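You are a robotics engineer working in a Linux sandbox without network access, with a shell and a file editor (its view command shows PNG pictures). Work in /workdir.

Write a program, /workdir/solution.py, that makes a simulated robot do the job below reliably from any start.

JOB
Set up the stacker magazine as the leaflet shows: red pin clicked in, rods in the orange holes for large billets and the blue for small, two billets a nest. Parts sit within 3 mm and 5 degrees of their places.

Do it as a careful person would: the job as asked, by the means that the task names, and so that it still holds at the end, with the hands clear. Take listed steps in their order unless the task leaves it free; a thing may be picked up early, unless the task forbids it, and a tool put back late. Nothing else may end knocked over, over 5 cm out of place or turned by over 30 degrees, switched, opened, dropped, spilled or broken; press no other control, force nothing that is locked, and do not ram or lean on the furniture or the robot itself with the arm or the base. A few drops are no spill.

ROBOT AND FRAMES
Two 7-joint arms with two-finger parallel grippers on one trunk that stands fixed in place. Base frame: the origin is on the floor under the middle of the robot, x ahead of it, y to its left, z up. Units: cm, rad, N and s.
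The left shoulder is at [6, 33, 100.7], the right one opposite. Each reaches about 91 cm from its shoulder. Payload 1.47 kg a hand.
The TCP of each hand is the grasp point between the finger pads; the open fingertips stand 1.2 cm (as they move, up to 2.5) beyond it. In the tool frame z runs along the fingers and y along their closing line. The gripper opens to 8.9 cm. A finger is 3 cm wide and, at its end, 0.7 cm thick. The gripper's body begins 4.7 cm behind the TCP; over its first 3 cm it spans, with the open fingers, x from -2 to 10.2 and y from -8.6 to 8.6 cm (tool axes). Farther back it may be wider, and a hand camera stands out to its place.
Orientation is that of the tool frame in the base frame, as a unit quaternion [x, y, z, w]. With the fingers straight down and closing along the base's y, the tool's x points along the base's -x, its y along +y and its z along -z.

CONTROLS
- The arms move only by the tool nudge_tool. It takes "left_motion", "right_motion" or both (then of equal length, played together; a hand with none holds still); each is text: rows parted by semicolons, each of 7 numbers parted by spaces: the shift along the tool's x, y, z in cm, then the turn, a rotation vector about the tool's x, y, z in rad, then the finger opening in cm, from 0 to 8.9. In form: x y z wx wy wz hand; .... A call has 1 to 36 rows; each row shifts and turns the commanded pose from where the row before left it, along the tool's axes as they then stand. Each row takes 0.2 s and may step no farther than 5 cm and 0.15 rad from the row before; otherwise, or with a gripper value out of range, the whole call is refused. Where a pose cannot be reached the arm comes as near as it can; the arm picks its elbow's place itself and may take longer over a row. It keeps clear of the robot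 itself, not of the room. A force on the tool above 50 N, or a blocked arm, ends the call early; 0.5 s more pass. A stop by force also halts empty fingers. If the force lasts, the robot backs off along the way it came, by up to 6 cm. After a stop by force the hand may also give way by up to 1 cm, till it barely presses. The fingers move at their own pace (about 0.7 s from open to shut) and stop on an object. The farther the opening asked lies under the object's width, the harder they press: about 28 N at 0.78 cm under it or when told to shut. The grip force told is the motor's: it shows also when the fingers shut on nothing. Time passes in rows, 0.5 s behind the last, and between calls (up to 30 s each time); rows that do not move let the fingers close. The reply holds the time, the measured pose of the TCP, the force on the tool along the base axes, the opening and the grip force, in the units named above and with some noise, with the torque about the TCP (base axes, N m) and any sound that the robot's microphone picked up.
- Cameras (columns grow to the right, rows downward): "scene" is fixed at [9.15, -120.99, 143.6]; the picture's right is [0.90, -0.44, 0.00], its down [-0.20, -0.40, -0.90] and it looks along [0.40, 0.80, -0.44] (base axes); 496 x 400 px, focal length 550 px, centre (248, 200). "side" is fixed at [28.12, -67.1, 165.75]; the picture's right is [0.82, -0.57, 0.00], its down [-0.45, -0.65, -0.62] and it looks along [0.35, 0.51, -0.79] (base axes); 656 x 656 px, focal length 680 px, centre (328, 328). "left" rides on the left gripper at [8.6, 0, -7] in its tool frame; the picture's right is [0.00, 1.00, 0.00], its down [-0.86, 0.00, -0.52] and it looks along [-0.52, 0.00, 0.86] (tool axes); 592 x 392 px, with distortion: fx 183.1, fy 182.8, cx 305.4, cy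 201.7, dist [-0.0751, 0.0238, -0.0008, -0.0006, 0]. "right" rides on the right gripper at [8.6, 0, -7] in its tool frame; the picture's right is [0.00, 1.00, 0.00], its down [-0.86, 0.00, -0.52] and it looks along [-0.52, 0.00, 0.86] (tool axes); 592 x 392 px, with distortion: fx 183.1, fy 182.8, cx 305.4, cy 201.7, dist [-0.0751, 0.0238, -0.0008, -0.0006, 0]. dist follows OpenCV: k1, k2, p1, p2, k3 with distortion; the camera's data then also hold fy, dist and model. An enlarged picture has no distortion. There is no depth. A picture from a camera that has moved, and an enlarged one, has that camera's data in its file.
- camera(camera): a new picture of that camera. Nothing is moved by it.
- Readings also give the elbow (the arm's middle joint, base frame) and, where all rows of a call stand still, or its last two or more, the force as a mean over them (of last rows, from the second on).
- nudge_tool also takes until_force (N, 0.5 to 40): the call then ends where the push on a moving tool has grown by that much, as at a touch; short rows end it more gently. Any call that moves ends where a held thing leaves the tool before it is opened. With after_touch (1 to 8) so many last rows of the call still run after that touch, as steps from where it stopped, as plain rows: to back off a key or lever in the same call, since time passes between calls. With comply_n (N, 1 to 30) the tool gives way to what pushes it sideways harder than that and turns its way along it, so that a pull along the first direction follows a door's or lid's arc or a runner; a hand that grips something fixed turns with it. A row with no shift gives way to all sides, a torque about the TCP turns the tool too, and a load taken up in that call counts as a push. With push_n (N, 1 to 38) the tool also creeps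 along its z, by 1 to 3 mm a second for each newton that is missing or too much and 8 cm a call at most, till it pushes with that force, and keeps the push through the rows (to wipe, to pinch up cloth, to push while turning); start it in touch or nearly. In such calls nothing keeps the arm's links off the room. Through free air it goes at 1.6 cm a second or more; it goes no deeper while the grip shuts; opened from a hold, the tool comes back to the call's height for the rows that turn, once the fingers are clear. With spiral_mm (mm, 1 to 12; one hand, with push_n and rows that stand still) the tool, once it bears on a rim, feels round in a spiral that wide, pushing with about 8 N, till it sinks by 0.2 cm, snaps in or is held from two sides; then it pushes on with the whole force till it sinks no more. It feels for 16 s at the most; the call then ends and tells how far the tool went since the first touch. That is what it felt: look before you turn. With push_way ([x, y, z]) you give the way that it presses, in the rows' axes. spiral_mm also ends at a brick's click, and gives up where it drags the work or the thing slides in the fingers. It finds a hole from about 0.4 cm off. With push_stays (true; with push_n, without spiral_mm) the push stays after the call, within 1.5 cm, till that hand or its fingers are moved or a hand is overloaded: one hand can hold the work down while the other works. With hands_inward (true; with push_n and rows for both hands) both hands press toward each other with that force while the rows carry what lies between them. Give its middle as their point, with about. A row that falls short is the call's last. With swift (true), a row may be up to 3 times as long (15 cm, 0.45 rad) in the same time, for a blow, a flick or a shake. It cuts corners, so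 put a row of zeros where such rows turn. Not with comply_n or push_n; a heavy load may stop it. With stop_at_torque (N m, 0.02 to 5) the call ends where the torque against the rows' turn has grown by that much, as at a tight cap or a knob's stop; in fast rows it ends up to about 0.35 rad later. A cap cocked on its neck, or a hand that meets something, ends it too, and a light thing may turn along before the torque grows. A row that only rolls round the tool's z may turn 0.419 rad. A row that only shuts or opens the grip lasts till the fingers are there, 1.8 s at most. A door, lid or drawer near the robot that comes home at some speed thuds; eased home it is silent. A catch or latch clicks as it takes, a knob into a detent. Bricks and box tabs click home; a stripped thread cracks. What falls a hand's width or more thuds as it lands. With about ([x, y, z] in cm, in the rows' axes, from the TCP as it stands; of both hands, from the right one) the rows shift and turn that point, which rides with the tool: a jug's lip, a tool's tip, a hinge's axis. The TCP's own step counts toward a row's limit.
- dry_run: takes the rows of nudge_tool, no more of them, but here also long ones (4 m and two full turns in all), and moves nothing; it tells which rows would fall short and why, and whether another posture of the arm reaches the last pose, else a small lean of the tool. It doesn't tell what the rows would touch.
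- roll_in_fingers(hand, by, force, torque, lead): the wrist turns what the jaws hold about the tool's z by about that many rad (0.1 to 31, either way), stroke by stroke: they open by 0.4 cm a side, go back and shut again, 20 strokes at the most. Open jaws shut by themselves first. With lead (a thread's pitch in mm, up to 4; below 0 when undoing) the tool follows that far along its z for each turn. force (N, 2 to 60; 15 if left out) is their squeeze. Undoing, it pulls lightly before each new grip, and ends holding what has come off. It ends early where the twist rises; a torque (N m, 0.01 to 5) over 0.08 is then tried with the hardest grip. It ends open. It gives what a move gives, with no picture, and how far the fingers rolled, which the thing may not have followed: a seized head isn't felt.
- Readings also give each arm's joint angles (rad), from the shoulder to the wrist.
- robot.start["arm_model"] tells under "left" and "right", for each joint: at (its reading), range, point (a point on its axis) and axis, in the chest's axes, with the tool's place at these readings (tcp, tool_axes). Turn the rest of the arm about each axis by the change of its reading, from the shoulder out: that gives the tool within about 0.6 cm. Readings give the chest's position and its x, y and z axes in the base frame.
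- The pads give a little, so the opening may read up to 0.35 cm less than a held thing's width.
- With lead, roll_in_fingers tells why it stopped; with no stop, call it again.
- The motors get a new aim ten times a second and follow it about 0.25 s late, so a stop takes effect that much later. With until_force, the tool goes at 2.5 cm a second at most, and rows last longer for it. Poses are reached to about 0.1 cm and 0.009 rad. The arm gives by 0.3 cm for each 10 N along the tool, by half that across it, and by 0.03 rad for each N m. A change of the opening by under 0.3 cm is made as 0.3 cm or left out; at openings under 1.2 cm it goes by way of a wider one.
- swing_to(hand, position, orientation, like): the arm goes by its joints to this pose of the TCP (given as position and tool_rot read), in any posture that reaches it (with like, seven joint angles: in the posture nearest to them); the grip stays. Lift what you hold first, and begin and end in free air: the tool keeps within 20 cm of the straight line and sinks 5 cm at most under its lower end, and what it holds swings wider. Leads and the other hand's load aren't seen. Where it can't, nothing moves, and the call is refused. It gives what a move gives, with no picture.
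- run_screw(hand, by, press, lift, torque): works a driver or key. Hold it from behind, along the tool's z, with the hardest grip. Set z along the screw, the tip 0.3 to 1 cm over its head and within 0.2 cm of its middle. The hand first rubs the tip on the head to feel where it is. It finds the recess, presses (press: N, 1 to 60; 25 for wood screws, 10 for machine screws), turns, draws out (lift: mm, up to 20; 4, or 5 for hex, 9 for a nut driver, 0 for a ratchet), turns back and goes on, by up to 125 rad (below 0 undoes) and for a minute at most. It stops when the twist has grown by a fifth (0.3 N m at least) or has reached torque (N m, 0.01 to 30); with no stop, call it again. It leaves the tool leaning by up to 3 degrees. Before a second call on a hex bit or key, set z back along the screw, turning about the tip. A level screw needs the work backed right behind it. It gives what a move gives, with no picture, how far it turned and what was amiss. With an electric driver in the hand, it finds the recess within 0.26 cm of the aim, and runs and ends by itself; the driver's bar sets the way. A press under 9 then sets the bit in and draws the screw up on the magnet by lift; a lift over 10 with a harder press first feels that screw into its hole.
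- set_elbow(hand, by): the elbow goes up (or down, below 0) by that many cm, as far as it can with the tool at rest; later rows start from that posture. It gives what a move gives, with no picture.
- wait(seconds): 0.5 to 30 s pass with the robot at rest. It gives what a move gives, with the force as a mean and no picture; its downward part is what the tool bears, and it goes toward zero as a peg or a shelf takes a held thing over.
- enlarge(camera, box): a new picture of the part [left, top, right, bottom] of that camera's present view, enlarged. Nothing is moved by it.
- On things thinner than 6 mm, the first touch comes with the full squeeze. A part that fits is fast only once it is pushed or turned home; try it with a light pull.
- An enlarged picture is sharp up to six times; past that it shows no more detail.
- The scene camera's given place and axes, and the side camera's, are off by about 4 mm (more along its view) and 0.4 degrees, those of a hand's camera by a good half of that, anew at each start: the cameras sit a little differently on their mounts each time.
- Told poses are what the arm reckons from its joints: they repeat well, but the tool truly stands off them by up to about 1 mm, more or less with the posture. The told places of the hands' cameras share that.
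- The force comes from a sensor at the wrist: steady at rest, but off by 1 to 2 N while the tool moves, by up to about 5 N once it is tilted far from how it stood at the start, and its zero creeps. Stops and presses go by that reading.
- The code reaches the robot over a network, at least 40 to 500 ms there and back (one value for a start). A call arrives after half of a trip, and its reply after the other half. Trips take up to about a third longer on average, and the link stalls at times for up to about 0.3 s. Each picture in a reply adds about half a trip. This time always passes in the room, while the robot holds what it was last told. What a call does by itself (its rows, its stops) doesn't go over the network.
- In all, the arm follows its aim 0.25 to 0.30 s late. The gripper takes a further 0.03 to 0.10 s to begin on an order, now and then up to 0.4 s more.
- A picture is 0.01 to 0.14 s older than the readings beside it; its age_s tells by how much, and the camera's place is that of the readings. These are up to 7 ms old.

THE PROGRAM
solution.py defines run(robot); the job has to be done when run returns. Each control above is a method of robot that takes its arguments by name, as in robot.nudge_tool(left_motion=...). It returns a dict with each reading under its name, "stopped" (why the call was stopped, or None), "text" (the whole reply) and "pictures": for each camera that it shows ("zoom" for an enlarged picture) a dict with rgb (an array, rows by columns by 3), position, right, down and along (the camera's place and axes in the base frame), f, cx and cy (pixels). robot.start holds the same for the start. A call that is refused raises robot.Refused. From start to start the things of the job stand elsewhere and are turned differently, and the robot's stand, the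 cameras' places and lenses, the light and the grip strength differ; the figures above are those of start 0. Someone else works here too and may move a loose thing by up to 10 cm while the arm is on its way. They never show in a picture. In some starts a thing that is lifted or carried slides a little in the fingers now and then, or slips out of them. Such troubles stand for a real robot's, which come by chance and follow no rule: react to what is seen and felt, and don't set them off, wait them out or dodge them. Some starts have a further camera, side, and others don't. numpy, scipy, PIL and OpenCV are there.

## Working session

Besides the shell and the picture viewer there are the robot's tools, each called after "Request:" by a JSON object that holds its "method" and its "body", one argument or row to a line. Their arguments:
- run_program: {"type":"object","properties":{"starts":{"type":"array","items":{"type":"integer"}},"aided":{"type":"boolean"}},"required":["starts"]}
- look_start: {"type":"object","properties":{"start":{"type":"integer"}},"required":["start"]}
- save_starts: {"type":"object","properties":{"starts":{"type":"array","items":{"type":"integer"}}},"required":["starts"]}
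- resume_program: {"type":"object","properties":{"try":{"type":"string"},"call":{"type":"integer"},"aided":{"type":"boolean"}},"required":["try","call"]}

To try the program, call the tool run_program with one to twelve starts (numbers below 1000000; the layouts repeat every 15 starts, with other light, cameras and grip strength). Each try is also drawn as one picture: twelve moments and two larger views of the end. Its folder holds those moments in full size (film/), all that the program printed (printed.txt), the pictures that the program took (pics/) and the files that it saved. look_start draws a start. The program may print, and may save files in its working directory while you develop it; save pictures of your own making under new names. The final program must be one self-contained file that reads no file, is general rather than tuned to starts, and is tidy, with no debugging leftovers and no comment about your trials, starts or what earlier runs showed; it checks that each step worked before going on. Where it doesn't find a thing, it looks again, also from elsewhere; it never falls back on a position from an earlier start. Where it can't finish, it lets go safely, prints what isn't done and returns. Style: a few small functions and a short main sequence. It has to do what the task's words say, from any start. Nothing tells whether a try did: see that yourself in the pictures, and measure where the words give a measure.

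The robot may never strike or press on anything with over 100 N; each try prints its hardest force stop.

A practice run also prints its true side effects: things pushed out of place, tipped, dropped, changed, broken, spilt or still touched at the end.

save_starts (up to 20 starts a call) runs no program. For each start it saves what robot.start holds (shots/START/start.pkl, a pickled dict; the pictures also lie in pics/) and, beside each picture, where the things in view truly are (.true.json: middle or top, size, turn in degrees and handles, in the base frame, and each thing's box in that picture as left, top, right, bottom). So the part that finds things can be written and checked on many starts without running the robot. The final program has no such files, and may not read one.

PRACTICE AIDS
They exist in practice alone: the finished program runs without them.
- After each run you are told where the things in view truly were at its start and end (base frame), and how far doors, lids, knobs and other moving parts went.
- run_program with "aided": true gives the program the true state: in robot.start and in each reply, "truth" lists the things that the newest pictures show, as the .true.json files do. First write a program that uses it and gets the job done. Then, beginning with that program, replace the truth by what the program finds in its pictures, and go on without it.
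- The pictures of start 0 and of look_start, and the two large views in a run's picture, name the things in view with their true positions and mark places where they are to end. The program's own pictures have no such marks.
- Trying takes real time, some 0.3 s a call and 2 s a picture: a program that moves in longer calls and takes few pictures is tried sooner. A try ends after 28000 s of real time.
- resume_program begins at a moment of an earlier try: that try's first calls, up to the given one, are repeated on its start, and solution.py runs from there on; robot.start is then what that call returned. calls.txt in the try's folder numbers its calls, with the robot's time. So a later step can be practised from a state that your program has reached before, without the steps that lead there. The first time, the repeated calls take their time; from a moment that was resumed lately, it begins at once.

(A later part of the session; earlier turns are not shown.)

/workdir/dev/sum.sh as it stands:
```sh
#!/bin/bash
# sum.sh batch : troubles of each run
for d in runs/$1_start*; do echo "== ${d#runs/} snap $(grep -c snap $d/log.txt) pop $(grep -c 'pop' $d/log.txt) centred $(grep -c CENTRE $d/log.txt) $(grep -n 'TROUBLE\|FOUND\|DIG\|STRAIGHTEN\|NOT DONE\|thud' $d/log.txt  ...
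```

Request:
{"method": "run_program", "body": {
  "starts": [125,140,155,136,129,130,122,127,128,134]
}}

```text
start 125: the program ran to its end; ended at 894 s after 559 calls; force stops 0; side effects: none; picture: runs/029_start125/film.png
truly, at the start (base frame, cm): guide rod middle [63.1, 33.6, 78.9], turned -90.0 degrees; guide rod middle [63.1, 29.0, 78.9], turned -90.0 degrees; guide rod middle [63.1, 24.4, 78.9], turned -90.0 degrees; guide rod middle [67.7, 33.6, 78.9], turned -90.0 degrees; guide rod middle [67.7, 29.0, 78.9], turned -90.0 degrees; guide rod middle [67.7, 24.4, 78.9], turned -90.0 degrees; guide rod middle [72.3, 33.6, 78.9], turned -90.0 degrees; guide rod middle [72.3, 29.0, 78.9], turned -90.0 degrees; guide rod middle [72.3, 24.4, 78.9], turned -90.0 degrees; guide rod middle [76.9, 33.6, 78.9], turned -90.0 degrees; guide rod middle [76.9, 29.0, 78.9], turned -90.0 degrees; guide rod middle [76.9, 24.4, 78.9], turned -90.0 degrees; large billet middle [69.2, -43.9, 76.0], turned -52.0 degrees; small billet middle [58.2, -37.0, 76.0], turned -14.0 degrees; large billet middle [58.7, -18.6, 76.0], turned -57.0 degrees; large billet middle [84.1, -29.2, 76.0], turned -123.0 degrees
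truly, at the end (base frame, cm): guide rod middle [70.2, -1.7, 79.7], turned -82.0 degrees; guide rod middle [75.3, -15.0, 79.7], turned -120.0 degrees; guide rod middle [72.0, -18.3, 79.7], turned -116.0 degrees; guide rod middle [73.8, -1.8, 79.7], turned -110.0 degrees; guide rod middle [72.0, -11.6, 79.7], turned -121.0 degrees; guide rod middle [68.7, -15.0, 79.7], turned -121.0 degrees; guide rod middle [72.0, 11.3, 79.7], turned -101.0 degrees; guide rod middle [73.8, -5.3, 79.7], turned -83.0 degrees; guide rod middle [70.2, -5.3, 79.7], turned -51.0 degrees; guide rod middle [75.3, 8.0, 79.7], turned -112.0 degrees; guide rod middle [72.0, 4.6, 79.7], turned -105.0 degrees; guide rod middle [68.7, 8.0, 79.7], turned -101.0 degrees; large billet middle [71.9, -14.9, 79.2], turned 3.0 degrees; small billet middle [71.9, -3.6, 83.2], turned -12.0 degrees; large billet middle [72.0, 7.9, 79.2], turned -32.0 degrees; large billet middle [71.9, 7.9, 83.2], turned -79.0 degrees
Looking again: a rod was lost in lifting
Looking again: a rod was lost in lifting
Looking again: a rod was lost in lifting

start 140: the program ran to its end; ended at 837 s after 548 calls; force stops 0; side effects: none; picture: runs/029_start140/film.png
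truly, at the start (base frame, cm): guide rod middle [63.1, 33.6, 78.9], turned -90.0 degrees; guide rod middle [63.1, 29.0, 78.9], turned -90.0 degrees; guide rod middle [63.1, 24.4, 78.9], turned -90.0 degrees; guide rod middle [67.7, 33.6, 78.9], turned -90.0 degrees; guide rod middle [67.7, 29.0, 78.9], turned -90.0 degrees; guide rod middle [67.7, 24.4, 78.9], turned -90.0 degrees; guide rod middle [72.3, 33.6, 78.9], turned -90.0 degrees; guide rod middle [72.3, 29.0, 78.9], turned -90.0 degrees; guide rod middle [72.3, 24.4, 78.9], turned -90.0 degrees; guide rod middle [76.9, 33.6, 78.9], turned -90.0 degrees; guide rod middle [76.9, 29.0, 78.9], turned -90.0 degrees; guide rod middle [76.9, 24.4, 78.9], turned -90.0 degrees; large billet middle [69.2, -43.9, 76.0], turned -52.0 degrees; small billet middle [58.2, -37.0, 76.0], turned -14.0 degrees; large billet middle [58.7, -18.6, 76.0], turned -57.0 degrees; large billet middle [84.1, -29.2, 76.0], turned -123.0 degrees
truly, at the end (base frame, cm): guide rod middle [70.2, -5.3, 79.7], turned -80.0 degrees; guide rod middle [75.3, -15.0, 79.7], turned -120.0 degrees; guide rod middle [72.0, -18.3, 79.7], turned -120.0 degrees; guide rod middle [73.8, -1.8, 79.7], turned -112.0 degrees; guide rod middle [72.0, -11.7, 79.7], turned -119.0 degrees; guide rod middle [68.6, -15.0, 79.7], turned -120.0 degrees; guide rod middle [72.0, 11.3, 79.7], turned 34.0 degrees; guide rod middle [73.8, -5.3, 79.7], turned -92.0 degrees; guide rod middle [70.2, -1.7, 79.7], turned -83.0 degrees; guide rod middle [75.3, 8.0, 79.7], turned -105.0 degrees; guide rod middle [72.0, 4.7, 79.7], turned -102.0 degrees; guide rod middle [68.7, 8.0, 79.7], turned -102.0 degrees; large billet middle [71.8, -15.0, 79.2], turned 2.0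 degrees; small billet middle [72.1, -3.5, 83.2], turned 58.0 degrees; large billet middle [72.1, 8.0, 79.2], turned -31.0 degrees; large billet middle [72.0, 8.0, 83.2], turned -78.0 degrees
Looking again: the left hand was stopped on its way
Looking again: the fingers missed a small billet
Looking again: a small billet was lost in lifting

start 155: the program ran to its end; ended at 846 s after 472 calls; force stops 0; side effects: none; picture: runs/029_start155/film.png
truly, at the start (base frame, cm): guide rod middle [63.1, 33.6, 78.9], turned -90.0 degrees; guide rod middle [63.1, 29.0, 78.9], turned -90.0 degrees; guide rod middle [63.1, 24.4, 78.9], turned -90.0 degrees; guide rod middle [67.7, 33.6, 78.9], turned -90.0 degrees; guide rod middle [67.7, 29.0, 78.9], turned -90.0 degrees; guide rod middle [67.7, 24.4, 78.9], turned -90.0 degrees; guide rod middle [72.3, 33.6, 78.9], turned -90.0 degrees; guide rod middle [72.3, 29.0, 78.9], turned -90.0 degrees; guide rod middle [72.3, 24.4, 78.9], turned -90.0 degrees; guide rod middle [76.9, 33.6, 78.9], turned -90.0 degrees; guide rod middle [76.9, 29.0, 78.9], turned -90.0 degrees; guide rod middle [76.9, 24.4, 78.9], turned -90.0 degrees; large billet middle [69.2, -43.9, 76.0], turned -52.0 degrees; small billet middle [58.2, -37.0, 76.0], turned -14.0 degrees; large billet middle [58.7, -18.6, 76.0], turned -57.0 degrees; large billet middle [84.1, -29.2, 76.0], turned -123.0 degrees
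truly, at the end (base frame, cm): guide rod middle [75.3, -15.1, 79.7], turned -120.0 degrees; guide rod middle [72.0, -11.7, 79.7], turned -120.0 degrees; guide rod middle [72.0, -18.4, 79.7], turned -120.0 degrees; guide rod middle [73.8, -1.8, 79.7], turned -112.0 degrees; guide rod middle [70.2, -5.3, 79.7], turned -83.0 degrees; guide rod middle [68.7, -15.0, 79.7], turned -120.0 degrees; guide rod middle [72.0, 4.6, 79.7], turned -105.0 degrees; guide rod middle [73.8, -5.3, 79.7], turned -90.0 degrees; guide rod middle [70.2, -1.8, 79.7], turned -82.0 degrees; guide rod middle [75.3, 8.0, 79.7], turned -104.0 degrees; guide rod middle [72.0, 11.3, 79.7], turned -101.0 degrees; guide rod middle [68.7, 8.0, 79.7], turned -101.0 degrees; large billet middle [71.9, -15.1, 79.2], turned 1.0 degrees; small billet middle [72.0, -3.5, 83.2], turned -10.0 degrees; large billet middle [72.2, 7.9, 79.2], turned -29.0 degrees; large billet middle [71.9, 7.9, 83.2], turned -79.0 degrees

start 136: the program ran to its end; ended at 768 s after 525 calls; force stops 0; side effects: none; picture: runs/029_start136/film.png
truly, at the start (base frame, cm): guide rod middle [63.1, 28.6, 78.9], turned -90.0 degrees; guide rod middle [63.1, 24.0, 78.9], turned -90.0 degrees; guide rod middle [63.1, 19.4, 78.9], turned -90.0 degrees; guide rod middle [67.7, 28.6, 78.9], turned -90.0 degrees; guide rod middle [67.7, 24.0, 78.9], turned -90.0 degrees; guide rod middle [67.7, 19.4, 78.9], turned -90.0 degrees; guide rod middle [72.3, 28.6, 78.9], turned -90.0 degrees; guide rod middle [72.3, 24.0, 78.9], turned -90.0 degrees; guide rod middle [72.3, 19.4, 78.9], turned -90.0 degrees; guide rod middle [76.9, 28.6, 78.9], turned -90.0 degrees; guide rod middle [76.9, 24.0, 78.9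], turned -90.0 degrees; guide rod middle [76.9, 19.4, 78.9], turned -90.0 degrees; large billet middle [83.4, -45.8, 76.0], turned 48.0 degrees; small billet middle [72.1, -52.2, 76.0], turned 49.0 degrees; large billet middle [55.2, -19.1, 76.0], turned -25.0 degrees; large billet middle [69.0, -42.0, 76.0], turned -150.0 degrees
truly, at the end (base frame, cm): guide rod middle [73.8, -10.3, 79.7], turned -90.0 degrees; guide rod middle [75.3, -20.0, 79.7], turned -113.0 degrees; guide rod middle [72.0, -23.4, 79.7], turned -113.0 degrees; guide rod middle [70.2, -6.8, 79.7], turned -81.0 degrees; guide rod middle [72.0, -16.7, 79.7], turned -89.0 degrees; guide rod middle [68.7, -20.0, 79.7], turned -113.0 degrees; guide rod middle [72.0, 6.3, 79.7], turned -102.0 degrees; guide rod middle [73.8, -6.8, 79.7], turned -113.0 degrees; guide rod middle [70.2, -10.3, 79.7], turned -83.0 degrees; guide rod middle [75.3, 3.0, 79.7], turned -105.0 degrees; guide rod middle [72.0, -0.4, 79.7], turned -113.0 degrees; guide rod middle [68.6, 3.0, 79.7], turned -105.0 degrees; large billet middle [72.0, 2.9, 83.2], turned 101.0 degrees; small billet middle [72.1, -8.7, 79.2], turned 52.0 degrees; large billet middle [72.1, -19.8, 79.2], turned 12.0 degrees; large billet middle [71.8, 3.2, 79.2], turned -102.0 degrees

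start 129: the program ran to its end; ended at 758 s after 519 calls; force stops 0; side effects: none; picture: runs/029_start129/film.png
truly, at the start (base frame, cm): guide rod middle [63.1, 28.6, 78.9], turned -90.0 degrees; guide rod middle [63.1, 24.0, 78.9], turned -90.0 degrees; guide rod middle [63.1, 19.4, 78.9], turned -90.0 degrees; guide rod middle [67.7, 28.6, 78.9], turned -90.0 degrees; guide rod middle [67.7, 24.0, 78.9], turned -90.0 degrees; guide rod middle [67.7, 19.4, 78.9], turned -90.0 degrees; guide rod middle [72.3, 28.6, 78.9], turned -90.0 degrees; guide rod middle [72.3, 24.0, 78.9], turned -90.0 degrees; guide rod middle [72.3, 19.4, 78.9], turned -90.0 degrees; guide rod middle [76.9, 28.6, 78.9], turned -90.0 degrees; guide rod middle [76.9, 24.0, 78.9], turned -90.0 degrees; guide rod middle [76.9, 19.4, 78.9], turned -90.0 degrees; large billet middle [75.9, -41.3, 76.0], turned 119.0 degrees; small billet middle [77.7, -59.9, 76.0], turned 115.0 degrees; large billet middle [55.6, -35.3, 76.0], turned 175.0 degrees; large billet middle [85.3, -40.3, 76.0], turned 75.0 degrees
truly, at the end (base frame, cm): guide rod middle [73.8, -10.3, 79.7], turned -90.0 degrees; guide rod middle [72.0, -16.7, 79.7], turned -122.0 degrees; guide rod middle [75.3, -20.0, 79.7], turned -126.0 degrees; guide rod middle [70.2, -6.7, 79.7], turned -82.0 degrees; guide rod middle [72.0, -23.4, 79.7], turned -114.0 degrees; guide rod middle [68.7, -20.0, 79.7], turned -113.0 degrees; guide rod middle [72.0, -0.4, 79.7], turned -112.0 degrees; guide rod middle [73.8, -6.8, 79.7], turned -113.0 degrees; guide rod middle [70.2, -10.4, 79.7], turned -82.0 degrees; guide rod middle [75.3, 3.0, 79.7], turned -105.0 degrees; guide rod middle [72.0, 6.3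, 79.7], turned -102.0 degrees; guide rod middle [68.7, 3.0, 79.7], turned -101.0 degrees; large billet middle [71.9, 3.1, 79.2], turned 168.0 degrees; small billet middle [72.0, -8.5, 83.2], turned 139.0 degrees; large billet middle [72.0, 2.8, 83.2], turned -142.0 degrees; large billet middle [72.2, -20.2, 79.2], turned 126.0 degrees

start 130: the program ran to its end; ended at 794 s after 484 calls; force stops 0; side effects: none; picture: runs/029_start130/film.png
truly, at the start (base frame, cm): guide rod middle [63.1, 28.6, 78.9], turned -90.0 degrees; guide rod middle [63.1, 24.0, 78.9], turned -90.0 degrees; guide rod middle [63.1, 19.4, 78.9], turned -90.0 degrees; guide rod middle [67.7, 28.6, 78.9], turned -90.0 degrees; guide rod middle [67.7, 24.0, 78.9], turned -90.0 degrees; guide rod middle [67.7, 19.4, 78.9], turned -90.0 degrees; guide rod middle [72.3, 28.6, 78.9], turned -90.0 degrees; guide rod middle [72.3, 24.0, 78.9], turned -90.0 degrees; guide rod middle [72.3, 19.4, 78.9], turned -90.0 degrees; guide rod middle [76.9, 28.6, 78.9], turned -90.0 degrees; guide rod middle [76.9, 24.0, 78.9], turned -90.0 degrees; guide rod middle [76.9, 19.4, 78.9], turned -90.0 degrees; large billet middle [56.6, -20.0, 76.0], turned -178.0 degrees; small billet middle [76.1, -52.7, 76.0], turned 62.0 degrees; large billet middle [83.9, -41.2, 76.0], turned 2.0 degrees; large billet middle [61.9, -56.4, 76.0], turned 105.0 degrees
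truly, at the end (base frame, cm): guide rod middle [73.8, -10.3, 79.7], turned -89.0 degrees; guide rod middle [75.3, -20.0, 79.7], turned -122.0 degrees; guide rod middle [72.0, -23.4, 79.7], turned -112.0 degrees; guide rod middle [70.2, -6.7, 79.7], turned -83.0 degrees; guide rod middle [72.0, -16.7, 79.7], turned -90.0 degrees; guide rod middle [68.7, -20.0, 79.7], turned -113.0 degrees; guide rod middle [72.0, 6.4, 79.7], turned -102.0 degrees; guide rod middle [73.8, -6.8, 79.7], turned -112.0 degrees; guide rod middle [70.2, -10.3, 79.7], turned -79.0 degrees; guide rod middle [75.3, 2.9, 79.7], turned -105.0 degrees; guide rod middle [72.0, -0.4, 79.7], turned -112.0 degrees; guide rod middle [68.6, 3.0, 79.7], turned -102.0 degrees; large billet middle [72.0, 2.8, 83.2], turned -147.0 degrees; small billet middle [72.0, -8.5, 79.2], turned 72.0 degrees; large billet middle [71.9, -20.1, 83.2], turned 56.0 degrees; large billet middle [71.8, 3.2, 79.2], turned 168.0 degrees

start 122: the program ran to its end; ended at 725 s after 486 calls; force stops 0; side effects: none; picture: runs/029_start122/film.png
truly, at the start (base frame, cm): guide rod middle [63.1, 33.6, 78.9], turned -90.0 degrees; guide rod middle [63.1, 29.0, 78.9], turned -90.0 degrees; guide rod middle [63.1, 24.4, 78.9], turned -90.0 degrees; guide rod middle [67.7, 33.6, 78.9], turned -90.0 degrees; guide rod middle [67.7, 29.0, 78.9], turned -90.0 degrees; guide rod middle [67.7, 24.4, 78.9], turned -90.0 degrees; guide rod middle [72.3, 33.6, 78.9], turned -90.0 degrees; guide rod middle [72.3, 29.0, 78.9], turned -90.0 degrees; guide rod middle [72.3, 24.4, 78.9], turned -90.0 degrees; guide rod middle [76.9, 33.6, 78.9], turned -90.0 degrees; guide rod middle [76.9, 29.0,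 78.9], turned -90.0 degrees; guide rod middle [76.9, 24.4, 78.9], turned -90.0 degrees; large billet middle [55.2, -16.5, 76.0], turned 19.0 degrees; small billet middle [81.3, -24.1, 76.0], turned -168.0 degrees; large billet middle [83.8, -10.9, 76.0], turned 143.0 degrees; large billet middle [69.1, -46.4, 76.0], turned -138.0 degrees
truly, at the end (base frame, cm): guide rod middle [70.2, -1.8, 79.7], turned -82.0 degrees; guide rod middle [75.3, -15.0, 79.7], turned -127.0 degrees; guide rod middle [72.0, -18.3, 79.7], turned -120.0 degrees; guide rod middle [73.8, -5.3, 79.7], turned -90.0 degrees; guide rod middle [72.0, -11.7, 79.7], turned -112.0 degrees; guide rod middle [68.7, -15.0, 79.7], turned -120.0 degrees; guide rod middle [72.0, 11.3, 79.7], turned -104.0 degrees; guide rod middle [73.8, -1.7, 79.7], turned -120.0 degrees; guide rod middle [70.2, -5.3, 79.7], turned -91.0 degrees; guide rod middle [75.3, 8.0, 79.7], turned -104.0 degrees; guide rod middle [72.0, 4.7, 79.7], turned -112.0 degrees; guide rod middle [68.7, 8.0, 79.7], turned -113.0 degrees; large billet middle [72.0, 7.9, 79.2], turned 40.0 degrees; small billet middle [71.9, -3.5, 83.2], turned -151.0 degrees; large billet middle [71.9, -15.1, 83.2], turned -180.0 degrees; large billet middle [72.2, -15.2, 79.2], turned -79.0 degrees
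Looking again: the fingers missed a large billet

start 127: the program ran to its end; ended at 724 s after 475 calls; force stops 0; side effects: none; picture: runs/029_start127/film.png
truly, at the start (base frame, cm): guide rod middle [63.1, 48.6, 78.9], turned -90.0 degrees; guide rod middle [63.1, 44.0, 78.9], turned -90.0 degrees; guide rod middle [63.1, 39.4, 78.9], turned -90.0 degrees; guide rod middle [67.7, 48.6, 78.9], turned -90.0 degrees; guide rod middle [67.7, 44.0, 78.9], turned -90.0 degrees; guide rod middle [67.7, 39.4, 78.9], turned -90.0 degrees; guide rod middle [72.3, 48.6, 78.9], turned -90.0 degrees; guide rod middle [72.3, 44.0, 78.9], turned -90.0 degrees; guide rod middle [72.3, 39.4, 78.9], turned -90.0 degrees; guide rod middle [76.9, 48.6, 78.9], turned -90.0 degrees; guide rod middle [76.9, 44.0, 78.9], turned -90.0 degrees; guide rod middle [76.9, 39.4, 78.9], turned -90.0 degrees; large billet middle [79.2, -39.2, 76.0], turned 87.0 degrees; small billet middle [63.2, -22.8, 76.0], turned 29.0 degrees; large billet middle [68.0, -14.0, 76.0], turned -47.0 degrees; large billet middle [54.9, 12.4, 76.0], turned -15.0 degrees
truly, at the end (base frame, cm): guide rod middle [70.2, 13.2, 79.7], turned -80.0 degrees; guide rod middle [72.0, -3.3, 79.7], turned -120.0 degrees; guide rod middle [68.7, 0.0, 79.7], turned -128.0 degrees; guide rod middle [68.7, 23.0, 79.7], turned -90.0 degrees; guide rod middle [75.3, 0.0, 79.7], turned -102.0 degrees; guide rod middle [72.0, 3.3, 79.7], turned -120.0 degrees; guide rod middle [72.0, 26.3, 79.7], turned -85.0 degrees; guide rod middle [73.8, 9.7, 79.7], turned -80.0 degrees; guide rod middle [70.2, 9.7, 79.7], turned -99.0 degrees; guide rod middle [75.3, 23.0, 79.7], turned -90.0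 degrees; guide rod middle [72.0, 19.7, 79.7], turned -102.0 degrees; guide rod middle [73.8, 13.2, 79.7], turned -113.0 degrees; large billet middle [72.0, -0.1, 83.2], turned 141.0 degrees; small billet middle [71.9, 11.5, 79.2], turned 77.0 degrees; large billet middle [72.0, 0.0, 79.2], turned -12.0 degrees; large billet middle [72.1, 23.1, 79.2], turned -32.0 degrees

start 128: the program ran to its end; ended at 728 s after 475 calls; force stops 0; side effects: none; picture: runs/029_start128/film.png
truly, at the start (base frame, cm): guide rod middle [63.1, 18.6, 78.9], turned -90.0 degrees; guide rod middle [63.1, 14.0, 78.9], turned -90.0 degrees; guide rod middle [63.1, 9.4, 78.9], turned -90.0 degrees; guide rod middle [67.7, 18.6, 78.9], turned -90.0 degrees; guide rod middle [67.7, 14.0, 78.9], turned -90.0 degrees; guide rod middle [67.7, 9.4, 78.9], turned -90.0 degrees; guide rod middle [72.3, 18.6, 78.9], turned -90.0 degrees; guide rod middle [72.3, 14.0, 78.9], turned -90.0 degrees; guide rod middle [72.3, 9.4, 78.9], turned -90.0 degrees; guide rod middle [76.9, 18.6, 78.9], turned -90.0 degrees; guide rod middle [76.9, 14.0, 78.9], turned -90.0 degrees; guide rod middle [76.9, 9.4, 78.9], turned -90.0 degrees; large billet middle [75.1, -53.4, 76.0], turned 14.0 degrees; small billet middle [65.8, -61.5, 76.0], turned -157.0 degrees; large billet middle [91.2, -44.9, 76.0], turned -176.0 degrees; large billet middle [61.2, -49.5, 76.0], turned 27.0 degrees
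truly, at the end (base frame, cm): guide rod middle [73.8, -16.7, 79.7], turned -120.0 degrees; guide rod middle [68.7, -30.0, 79.7], turned -127.0 degrees; guide rod middle [72.0, -33.4, 79.7], turned -149.0 degrees; guide rod middle [70.2, -16.7, 79.7], turned -90.0 degrees; guide rod middle [75.3, -30.0, 79.7], turned -102.0 degrees; guide rod middle [70.2, -20.3, 79.7], turned -101.0 degrees; guide rod middle [72.0, -10.4, 79.7], turned -113.0 degrees; guide rod middle [72.0, -26.7, 79.7], turned -113.0 degrees; guide rod middle [73.8, -20.3, 79.7], turned -34.0 degrees; guide rod middle [75.3, -7.0, 79.7], turned -112.0 degrees; guide rod middle [72.0, -3.7, 79.7], turned -113.0 degrees; guide rod middle [68.7, -7.0, 79.7], turned -105.0 degrees; large billet middle [72.0, -30.2, 79.2], turned 78.0 degrees; small billet middle [71.9, -18.6, 83.2], turned -135.0 degrees; large billet middle [71.9, -30.1, 83.2], turned -123.0 degrees; large billet middle [72.0, -6.9, 83.2], turned 87.0 degrees

start 134: the program ran to its end; ended at 764 s after 484 calls; force stops 0; side effects: none; picture: runs/029_start134/film.png
truly, at the start (base frame, cm): guide rod middle [63.1, 33.6, 78.9], turned -90.0 degrees; guide rod middle [63.1, 29.0, 78.9], turned -90.0 degrees; guide rod middle [63.1, 24.4, 78.9], turned -90.0 degrees; guide rod middle [67.7, 33.6, 78.9], turned -90.0 degrees; guide rod middle [67.7, 29.0, 78.9], turned -90.0 degrees; guide rod middle [67.7, 24.4, 78.9], turned -90.0 degrees; guide rod middle [72.3, 33.6, 78.9], turned -90.0 degrees; guide rod middle [72.3, 29.0, 78.9], turned -90.0 degrees; guide rod middle [72.3, 24.4, 78.9], turned -90.0 degrees; guide rod middle [76.9, 33.6, 78.9], turned -90.0 degrees; guide rod middle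 [76.9, 29.0, 78.9], turned -90.0 degrees; guide rod middle [76.9, 24.4, 78.9], turned -90.0 degrees; large billet middle [61.4, -28.6, 76.0], turned 88.0 degrees; small billet middle [53.0, -35.5, 76.0], turned 5.0 degrees; large billet middle [67.5, -38.2, 76.0], turned -89.0 degrees; large billet middle [71.3, -47.5, 76.0], turned 111.0 degrees
truly, at the end (base frame, cm): guide rod middle [70.2, -1.8, 79.7], turned -80.0 degrees; guide rod middle [75.3, -15.0, 79.7], turned -123.0 degrees; guide rod middle [72.0, -18.4, 79.7], turned -120.0 degrees; guide rod middle [73.8, -1.7, 79.7], turned -112.0 degrees; guide rod middle [72.0, -11.7, 79.7], turned -124.0 degrees; guide rod middle [68.7, -15.1, 79.7], turned -120.0 degrees; guide rod middle [72.0, 11.3, 79.7], turned -97.0 degrees; guide rod middle [73.8, -5.3, 79.7], turned -90.0 degrees; guide rod middle [70.2, -5.3, 79.7], turned -81.0 degrees; guide rod middle [75.3, 8.0, 79.7], turned -102.0 degrees; guide rod middle [72.0, 4.7, 79.7], turned -102.0 degrees; guide rod middle [68.7, 7.9, 79.7], turned -105.0 degrees; large billet middle [71.9, 8.0, 83.2], turned 124.0 degrees; small billet middle [71.9, -3.5, 83.2], turned 9.0 degrees; large billet middle [72.1, 8.0, 79.2], turned -43.0 degrees; large billet middle [71.9, -15.0, 83.2], turned 169.0 degrees
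Looking again: a large billet has been moved
```

```bash
cd /workdir && ls && bash dev/sum.sh 029 2>&1 | head -120
```

```text
data
dev
pics
runs
shots
solution.py
src
src_v1
src_v2
src_v3
src_v4
src_v5
src_v6
start0
tmp
== 029_start122 snap 1 pop 0 centred 4 498:the fingers missed a large billet|
== 029_start125 snap 1 pop 0 centred 6 160:a rod was lost in lifting|322:a rod was lost in lifting|410:a rod was lost in lifting|
== 029_start127 snap 1 pop 0 centred 6 
== 029_start128 snap 1 pop 0 centred 4 
== 029_start129 snap 1 pop 0 centred 5 
== 029_start130 snap 1 pop 0 centred 4 
== 029_start134 snap 1 pop 0 centred 4 440:a large billet has been moved|
== 029_start136 snap 1 pop 0 centred 6 
== 029_start140 snap 1 pop 0 centred 5 167:the left hand was stopped on its way|206:FOUND rod 0.96 [70.18 8.13 77.72] b-127 e0|593:the fingers missed a small billet|623:a small billet was lost in lifting|
== 029_start155 snap 1 pop 0 centred 6 
```

```bash
cd /workdir && cat src/g_act.py
```

```text
# ---------------------------------------------------------------- handling the parts

# Where a rod that has missed its hole is tried next.
PECKS = np.vstack([np.zeros(3), 0.42 * heading(np.arange(6) * 60 * DEG), 0.8 * heading(np.arange(10) * 36 * DEG)])


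def seen_near(view, bench, part, reach=1.5):
    """The part as a close view shows it near where it should be, or None."""
    if part.kind is PIN:
        overlap, pin = (fit_pin(view, bench, [part]) if part.axis[2] > 0.7 else
                        loose_pin(view, bench, part.top - 1.3 * part.axis))
        note('   pin', part.top, overlap, pin.top, pin.bearing / DEG)  #DEV
        return pin if overlap > 0.6 else None
    top = find_circle(view, part.top, part.kind.radius, reach)
    return None if top is None else replace(part, top=top)


def hover(arms, bench, move):
    """Brings the open hand above the part of a move."""
    make_way(arms, move.arm)
    move.arm.travel(at_height(move.grip_tcp, carry_height(bench)), move.taking.yaw, move.taking.tilt)
    move.arm.spread(max(move.arm.opening, min(move.hold.opening + 2, WIDEST)))


def straighten(arm, bench, rod):
    """Pinches a rod that leans in the rack upright, as which it then stays; gives the rod as it now stands."""
    top = min((on(bench.rack, hole, ROD.length - RACK_DEPTH) for hole in RACK_HOLES + [SPARE_HOLE]),
              key=lambda top: apart(top, rod.top))
    if not 0.65 < math.dist(top, rod.top) < 1.6:
        return rod
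    across = math.atan2(*(rod.top - top)[1::-1]) + 90 * DEG - arm.azimuth(top)
    yaw = arm.azimuth(top) + np.clip(wrapped(2 * across) / 2, -0.7, 0.7)
    tcp = top - frame(yaw, USUAL) @ (0, 0, fingertip(1.2) - 0.5)
    note('STRAIGHTEN', rod.top, top)  #DEV
    arm.travel(at_height(tcp, carry_height(bench)), yaw, USUAL)
    arm.opening = 4.2
    if arm.move(tcp, frame(yaw, USUAL), until_force=4):
        arm.grip(1.4)
        arm.grip(4.2)
    arm.rise(carry_height(bench))
    return seen_near(arm.look(), bench, replace(rod, top=top)) or rod


def examine(arm, bench, part):
    """Notes exactly where the part under the hand is. A fallen rod or billet is known from many views already."""
    if part.lying and part.kind is not PIN:
        return part
    seen = seen_near(arm.look(), bench, part, 0.6 if part.kind is ROD and bench.on_plate(part) else 1.5)
    if seen is None:
        bench.failed.append(part.middle)
        raise Trouble(f"a {part.kind.name} is not where it was")
    seen = straighten(arm, bench, seen) if part.kind is ROD else seen
    bench.forget(part)
    bench.loose.append(seen)
    return seen


def holding(arm, hold):
    """Whether the fingers stand as far apart as the part is wide."""
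    return abs(arm.width - hold.width) < 0.55


def touch_down(arm, hold):
    """Feels for what a thin part lies on, and stands so that the closing fingertips just clear it."""
    start, growth = arm.tcp, (fingertip(hold.width) - fingertip(hold.opening)) * math.cos(hold.tilt)
    arm.move(start - (growth + 0.7) * UP, stride=0.12, until_force=3)
    note('   touch_down', arm.stopped, arm.tcp - start, growth)  #DEV
    arm.move(arm.tcp + (growth + 0.05) * UP if arm.stopped else start - 0.15 * UP)


def take(bench, move):
    """Grips a part and lifts it; gives the hold as it came about."""
    arm, hold, part, pose, tcp = move.arm, move.hold, move.part, move.taking, move.grip_tcp
    arm.travel(at_height(tcp, carry_height(bench)), pose.yaw, pose.tilt)
    arm.opening = hold.opening
    arm.move(at_height(tcp, min(tcp[2] + 4, arm.tcp[2])), pose.axes, until_force=8)
    if not part.lying or part.kind is PIN:
        seen = seen_near(arm.look(), bench, part, 0.8)
        if seen is None or apart(seen.top, part.top) > 0.7:
            raise Trouble(f"a {part.kind.name} has been moved")
    if arm.move(tcp, pose.axes, until_force=6):
        if hold.width < 1.5 and part.axis[2] == 0:
            touch_down(arm, hold)
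        arm.grip(hold.width - 0.9)
    if not (arm.gripping and holding(arm, hold)):
        bench.failed.append(tcp)
        raise Trouble(f"the fingers missed a {part.kind.name}")
    hold = replace(hold, point=hold.point + arm.axes.T @ (tcp - arm.tcp) * (1, 0, 1))
    bench.forget(part)
    if not (arm.rise(carry_height(bench, part.kind)) and holding(arm, hold)):
        raise Trouble(f"a {part.kind.name} was lost in lifting")
    return hold


def aim(arm, bench, hold, place):
    """From one picture of the held part and the plate below it: the TCP that brings the part to its place."""
    arm.stay()
    view, held = arm.look(), Part(place.kind, arm.tcp + arm.axes @ hold.top, place.axis)
    seen = place.kind is not ROD and seen_near(view, bench, held) or held
    drift = plate_drift(view, bench.plate, place.top) * bench.on_plate(place)
    note('   aim: held off (tool)', arm.axes.T @ (seen.top - held.top), 'drift', drift)  #DEV
    return arm.tcp + place.top + drift - seen.top


def ease_down(arm, unloaded, force, lowest):
    """Pushes down in short steps up to a force, a height or a snap. It gives way sideways, or the part would jam."""
    aim_at = arm.tcp
    for _ in range(40):
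        load = arm.force - unloaded
        if load[2] > force or arm.tcp[2] < lowest or "snap" in arm.heard:
            break
        step = np.append(np.clip(0.03 * load[:2], -0.1, 0.1), -0.14)
        aim_at = aim_at + step
        arm.play([(*(arm.axes.T @ step), 0, 0, 0), np.zeros(6), np.zeros(6)])
    if aim_at[2] < arm.tcp[2] - 0.3:
        arm.play([(*(arm.axes.T @ (0.85 * (arm.tcp - aim_at))), 0, 0, 0)])


def insert(arm, kind, axes, tcp):
    """Feels the held pin or rod into the hole below it; tells whether it is in. A long rod would tip in a spiral."""
    rim = tcp[2] + 1.2
    for offset in PECKS if kind is ROD else PECKS[:1]:
        arm.move(tcp + offset + 2.7 * UP, axes, until_force=8)
        unloaded = arm.force
        arm.move(tcp + offset - 0.4 * UP, axes, until_force=8)
        note('   put: short by', arm.tcp - tcp)  #DEV
        if kind is PIN and arm.tcp[2] > rim:
            arm.stay(push_n=10, spiral_mm=5, push_way=list(-arm.axes[2]))
            note('   spiral: short by', arm.tcp - tcp)  #DEV
        if arm.tcp[2] < rim if kind is PIN else arm.tcp[2] > tcp[2] + 0.3:
            ease_down(arm, unloaded, 23 if kind is PIN else 9, tcp[2] - 0.6)
            note('   eased: short by', arm.tcp - tcp)  #DEV
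        if arm.tcp[2] < rim or not arm.gripping:
            break
        arm.move(at_height(arm.tcp, tcp[2] + 2.7))
    return arm.tcp[2] < rim


def put(bench, move, hold):
    """Carries the held part to its place, feels it in and lets go."""
    arm, place, pose = move.arm, move.place, move.putting
    tcp = pose.tcp(hold, place)
    arm.travel(at_height(tcp, carry_height(bench, place.kind)), pose.yaw, pose.tilt)
    if not place.lying:
        tcp = aim(arm, bench, hold, place) + pose.rise * UP
    arm.move(at_height(tcp, arm.tcp[2]), pose.axes)
    if not holding(arm, hold):
        raise Trouble(f"a {place.kind.name} was lost on the way")
    if place.kind in (PIN, ROD) and not place.lying:
        arrived = insert(arm, place.kind, pose.axes, tcp)
    else:
        arm.move(tcp, pose.axes, until_force=6)
        note('   put: short by', arm.tcp - tcp)  #DEV
        arrived = arm.tcp[2] < tcp[2] + (1.5 if place.lying else 0.8)
    if not (arrived and holding(arm, hold)):
        raise Trouble(f"a {place.kind.name} did not get to its place")
    arm.grip(hold.loose)
    arm.rise(carry_height(bench))


def let_go(bench, move):
    """Frees the hand after a failed step. What it still holds is lowered to where it was taken from."""
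    arm, tcp = move.arm, move.grip_tcp
    if arm.gripping:
        if apart(arm.tcp, tcp) > 1:
            with suppress(Trouble):
                arm.travel(at_height(tcp, carry_height(bench, move.part.kind)), move.taking.yaw, move.taking.tilt)
        arm.move(at_height(arm.tcp, min(arm.tcp[2], tcp[2])), until_force=6)
        arm.grip(arm.width + 0.9)
    arm.rise(carry_height(bench))


def press_home(arm, bench, place):
    """Presses on the pin's head with the shut fingertips until it snaps in; tells whether it did."""
    for turn in (0, 30, -30):
        if "snap" in arm.heard:
            return True
        tilt, yaw = 20 * DEG, arm.azimuth(place.top) + turn * DEG
        tcp = place.top - frame(yaw, tilt) @ (-1.5, 0, fingertip(0))
        arm.travel(at_height(tcp, carry_height(bench)), yaw, tilt)
        arm.spread(0.0)
        arm.move(tcp + 2.5 * UP, frame(yaw, tilt))
        unloaded = arm.force
        arm.move(tcp, until_force=4)
        ease_down(arm, unloaded, 35, tcp[2] - 0.5)
        note('   press', arm.tcp - tcp)  #DEV
        arm.rise(carry_height(bench))
    return "snap" in arm.heard


def carry_out(arms, bench, move, goal):
    """Makes a move, planned anew from a close look at its part, and checks that the part sits as it should."""
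    arm = move.arm
    try:
        hover(arms, bench, move)
        part = examine(arm, bench, move.part)
        if part is not move.part:
            move = plan([arm], bench, [part], goal) or move
        note_plan(move, goal)  #DEV
        arm.heard = ""
        put(bench, move, take(bench, move))
    except Trouble:
        let_go(bench, move)
        raise
    if move.place is goal and bench.on_plate(goal):
        if not (press_home(arm, bench, goal) if goal.kind is PIN else seen_near(arm.look(), bench, goal, 0.6)):
            raise Trouble(f"a {goal.kind.name} does not sit in its place")
    bench.loose.append(move.place)


def dig_out(arms, bench, part, rods, goal):
    """Takes some rods back to the rack, and then the fallen part among them out to a resting place."""
    note('DIG', part.middle, [rod.top for rod in rods])  #DEV
    for rod in rods:
        moves = list(takings(arms, bench, [rod]))
        holes = sorted(resting_places(bench, ROD), key=lambda place: (place.lying, -apart(place.top, part.top)))
        if move := next(filter(None, (best_move(bench, moves, hole) for hole in holes)), None):
            carry_out(arms, bench, move, move.place)
    move = detour(arms, bench, list(takings(arms, bench, [part])), goal)
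    if move is None:
        raise Trouble(f"a fallen {part.kind.name} is out of reach")
    carry_out(arms, bench, move, move.place)


def advance(arms, bench, goal):
    """Makes the next move towards a goal. A fallen part goes first, before it is hemmed in by others."""
    parts = [part for part in bench.loose if part.kind is goal.kind]
    if not parts:
        raise Trouble(f"no {goal.kind.name} was found")
    stored = [part for part in parts if not (part.lying or bench.on_plate(part))]
    for part in (part for part in parts if part not in stored):
        if move := plan(arms, bench, [part], goal):
            return carry_out(arms, bench, move, goal)
        if (bench.on_plate(part) or not stored) and (rods := rods_in_the_way(arms, bench, part, goal)):
            return dig_out(arms, bench, part, rods, goal)
    if move := plan(arms, bench, stored, goal):
        return carry_out(arms, bench, move, goal)
    bench.leeway += 0.15
    raise Trouble(f"no {goal.kind.name} is in reach")


def fill(arms, bench, goals):
    """Fills the places in their order. Where a step fails, it surveys the bench and tries anew."""
    troubles = Counter()
    for _ in range(5 * len(goals)):
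        bench.note_placed(goals)
        empty = [goal for goal in goals if goal not in bench.placed]
        if not empty:
            return
        try:
            advance(arms, bench, empty[0])
            bench.leeway = 0.0
        except Trouble as trouble:
            note('TROUBLE', trouble)  #DEV
            print(f"Looking again: {trouble}")
            troubles[empty[0], str(trouble)] += 1
            if max(troubles.values()) > 4:
                break
            survey(arms, bench)
    counts = Counter(goal.kind.name for goal in empty)
    raise Trouble("still to go in: " + ", ".join(f"{count} x {name}" for name, count in counts.items()))


def sight_nest(arms, bench, goals, billet):
    """Plans how to pinch a top billet in its nest, and views the bare nest from there: that move and the drift."""
    full = copy(bench)
    full.loose, full.placed = [], [goal for goal in goals if goal is not billet]
    moves = []
    for arm, hold in product(arms, holds(full, billet)):
        pose = best_pose(arm, full, hold, billet, orientations(full, hold, billet), hold.loose, 1.25)
        moves.append(Move(pose.cost, arm, hold, billet, pose))
    move = min(moves, key=lambda move: move.cost)
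    if move.cost == math.inf:
        raise Trouble(f"a nest for {billet.kind.name}s is out of reach")
    hover(arms, bench, move)
    move.arm.stay()
    return move, plate_drift(move.arm.look(), bench.plate, billet.top)


def centre(arms, bench, move, drift):
    """Shifts a top billet, which the rods leave some play, to the middle of its nest."""
    arm, billet = move.arm, move.part
    hover(arms, bench, move)
    for allowed in (0.12, 0.12, 0.15, 0.2, 0.27):
        arm.stay()
        seen = seen_near(arm.look(), bench, billet, 0.8)
        if seen is None:
            break
        offset = seen.top - billet.top - drift
        note('CENTRE', billet.kind.name, offset, 'drift', drift, truth_off(billet))  #DEV
        if np.linalg.norm(offset) < allowed:
            return
        arm.opening = move.hold.loose
        if arm.move(move.grip_tcp + drift + offset, move.taking.axes, until_force=6):
            arm.grip(move.hold.width - 0.4)
            arm.move(arm.tcp - offset, until_force=10)
            arm.grip(move.hold.loose)
        arm.rise(carry_height(bench))
    raise Trouble(f"a {billet.kind.name} does not sit in the middle of its nest")


def places_to_fill(bench, kinds):
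    """The places of all parts, in the leaflet's order."""
    plate, nests = bench.plate, list(zip(NESTS, kinds))
    yield Part(PIN, on(plate, RED_HOLE, PIN.length - PIN_SHAFT), UP)
    for nest, kind in nests:
        for hole in ORANGE if kind is LARGE else BLUE:
            yield Part(ROD, on(plate, nest + hole, ROD.length - HOLE_DEPTH), UP)
    for layer in (1, 2):
        for nest, kind in nests:
            yield Part(kind, on(plate, nest, layer * kind.length), UP)


@contextmanager
def reported(robot):
    """Prints what isn't done if the steps inside fail, and goes on behind them."""
    try:
        yield
    except (Trouble, robot.Refused) as trouble:
        print("Not done:", trouble)
        note('NOT DONE', trouble)  #DEV


def run(robot):
    robot = Recorder(robot)  #DEV
    arms = [Arm(robot, "left"), Arm(robot, "right")]
    with reported(robot):
        bench = find_bench(arms)
        views = survey(arms, bench)
        _pickle.dump(dict(plate=bench.plate, rack=bench.rack, leaflet=bench.leaflet), open('bench.pkl', 'wb'))  #DEV
        goals = list(places_to_fill(bench, [label_kind(views, bench, nest) for nest in NESTS]))
        sights = [sight_nest(arms, bench, goals, billet) for billet in goals[-len(NESTS):]]
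        fill(arms, bench, goals)
        for move, drift in sights:
            with reported(robot):
                centre(arms, bench, move, drift)
    for arm in busy_first(arms):
        with reported(robot):
            arm.park()
```

```bash
cd /workdir && cp -r src src_v7 && cat dev/lg.sh && grep -h CENTRE runs/029_start129/printed.txt runs/029_start130/printed.txt | cut -c1-200; bash dev/lg.sh 029_start122 470 530 200
```

```text
#!/bin/bash
# lg.sh run from to [width]
sed -n "$2,$3p" runs/$1/log.txt | sed -E 's/ (left|right) joints allow a turn about the tool.s z of: \[[^]]*\]//; s/^ +#/#/; s/  +/ /g; s/\[ /[/g; s/(left|right) hand out of reach, approached as far as the arm can/OOR/' | cut -c1-${4:-200}
#360 shot right
 circle [53.15 -29.67 78.12] off [0.06 -0.01] r 1.747 of 1.80 score 0.89 share 1.00 True
#361 t555 r [52.55 -29.76 78.79] y7 t30 w5.83/5.8 F [-0. 0. -0.] {'until_force': 6} E-38
#362 t557 r [52.54 -29.76 78.79] y7 t30 w3.55/2.7 F [0. -0. -0.] E-38
#363 t558 r [52.54 -29.69 91.08] y7 t30 w3.55/2.7 F [-0. -0. -2.] E-33
#364 t561 r [71.42 -3.59 91.08] y-1 t30 w3.55/2.7 F [-0. 0. -2.] {'swing': 0.01} E-22
#365 t561 r [71.4 -3.59 91.17] y-1 t30 w3.55/2.7 F [-0. 0. -2.] E-22
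#366 shot right
 circle [72.02 -3.6 90.5 ] off [0.1 0.02] r 1.741 of 1.80 score 0.59 share 0.85 True
 aim: held off (tool) [0.08 -0.02 0.05] drift [0.06 0.15 0. ]
#367 t563 r [71.34 -3.46 91.11] y-1 t30 w3.55/2.7 F [-0. 0. -2.] E-22
#368 t565 r [71.31 -3.53 87.04] y-1 t30 w3.55/2.7 F [-0. 0. -1.] {'until_force': 6} E-22
 put: short by [-0.03 -0.06 0.05]
#369 t566 r [71.31 -3.53 87.06] y-0 t30 w4.48/4.5 F [-0. 0. -0.] E-22
#370 t567 r [71.28 -3.5 91.11] y-0 t30 w4.48/4.5 F [-0. 0. -0.] E-22
#371 shot right
 circle [71.99 -3.61 81.32] off [-0.07 0.04] r 1.776 of 1.80 score 0.60 share 0.77 True
#372 t570 r [61.14 -30.02 91.11] y7 t40 w4.48/4.5 F [-0. -0. -0.] {'swing': 0.05} E-34
#373 t572 r [61.07 -29.97 91.16] y7 t40 w8.87/8.9 F [0. 0. -1.] E-34
#374 shot right
 circle [61.79 -29.86 78.12] off [0.21 0.07] r 2.536 of 2.60 score 0.91 share 1.00 True
MOVE right large billet [62. -29.79 78.12] y7 t40 w 5.2 -> [71.84 -15.11 81.32] y44 t40 rise 3.8 cost 16.91 real 704
#375 t576 r [61.25 -29.89 82.41] y7 t40 w7.39/7.4 F [-0. 0. -1.] {'until_force': 8} E-35
#376 shot right
 circle [62. -29.79 78.12] off [0.02 -0.03] r 2.533 of 2.60 score 0.86 share 0.97 True
#377 t579 r [61.31 -29.81 78.53] y7 t40 w7.39/7.4 F [-0. 0. -0.] {'until_force': 6} E-36
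#378 t580 r [61.31 -29.81 78.54] y7 t40 w4.28/4.3 F [-0. 0. -0.] E-36
#379 t582 r [61.25 -29.79 91.11] y7 t40 w4.28/4.3 F [-0. 0. -1.] E-34
TROUBLE the fingers missed a large billet
#380 t583 r [61.3 -29.78 94.69] y7 t40 w4.28/4.3 F [-0. 0. -0.] E-33
#381 t585 r [62.03 -17.63 106.76] y0 t30 w4.28/4.3 F [-0. 0. -1.] {'swing': 0.7} E-31
#382 t586 r [61.96 -17.63 106.76] y0 t30 w8.87/8.9 F [-0. 0. -0.] E-31
#383 shot right
#384 t588 r [65.99 -43.68 106.78] y-0 t30 w8.87/8.9 F [-0. 0. -0.] {'swing': 0.06} E-35
#385 shot right
#386 t590 r [33.95 -33. 107.7 ] y-0 t0 w8.87/8.9 F [-0. 1. -0.] {'swing': 0.0} E-33
#387 t592 l [48.04 21.76 107.2 ] y3 t15 w2.13/2.1 F [-1. -1. -1.] {'swing': 0.02} E34
#388 t594 l [62.05 10.43 106.64] y0 t30 w2.13/2.1 F [-0. -1. -1.] {'swing': 0.1} E30
#389 t596 l [62.05 10.44 106.74] y0 t30 w8.87/8.9 F [-0. -1. -1.] E30
#390 shot left
#391 t598 l [66.08 36.25 106.63] y0 t30 w8.87/8.9 F [-1. -1. -1.] {'swing': 0.11} E33
#392 shot left
stock large billet 0 1.05 1.03 0.99
stock small billet 0 1.01
SURVEYED 4 missing [0, 0, 0, 0] odd []
#393 t603 l [34.07 33. 107.71] y0 t0 w8.87/8.9 F [-1. -0. -0.] {'swing': 0.01} E33
#394 t605 r [50.98 -39.6 99.39] y-2 t20 w8.87/8.9 F [-0. 0. -0.] {'swing': 0.02} E-32
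#395 t606 r [67.94 -46.12 91.17] y-8 t40 w8.87/8.9 F [-0. 0. -0.] {'swing': 0.01} E-37
#396 shot right
 circle [68.69 -46.21 78.12] off [0.42 -0.16] r 2.534 of 2.60 score 0.91 share 1.00 True
MOVE right large billet [69.11 -46.37 78.12] y-8 t40 w 5.2 -> [71.84 -15.11 81.32] y44 t40 rise 3.8 cost 16.91 real 738
#397 t611 r [68.46 -46.28 82.44] y-8 t40 w7.39/7.4 F [-0. -0. 0.] {'until_force': 8} E-39
#398 shot right
 circle [69.11 -46.37 78.12] off [0.07 -0.05] r 2.537 of 2.60 score 0.84 share 0.97 True
#399 t614 r [68.44 -46.26 78.42] y-8 t40 w7.39/7.4 F [-0. 0. 0.] {'until_force': 6} E-40
#400 t615 r [68.44 -46.3 78.45] y-8 t40 w5.17/4.3 F [-0. -0. 1.] E-40
#401 t617 r [68.46 -46.2 91.09] y-8 t40 w5.17/4.3 F [-0. 0. -2.] E-37
#402 t619 r [71.4 -15.57 91.14] y44 t40 w5.17/4.3 F [0. 0. -3.] {'swing': 0.02} E-32
#403 t619 r [71.38 -15.59 91.1 ] y44 t40 w5.17/4.3 F [0. 0. -4.] E-32
#404 shot right
 circle [71.86 -15.12 90.77] off [0.11 0.08] r 2.509 of 2.60 score 0.53 share 1.00 True
```

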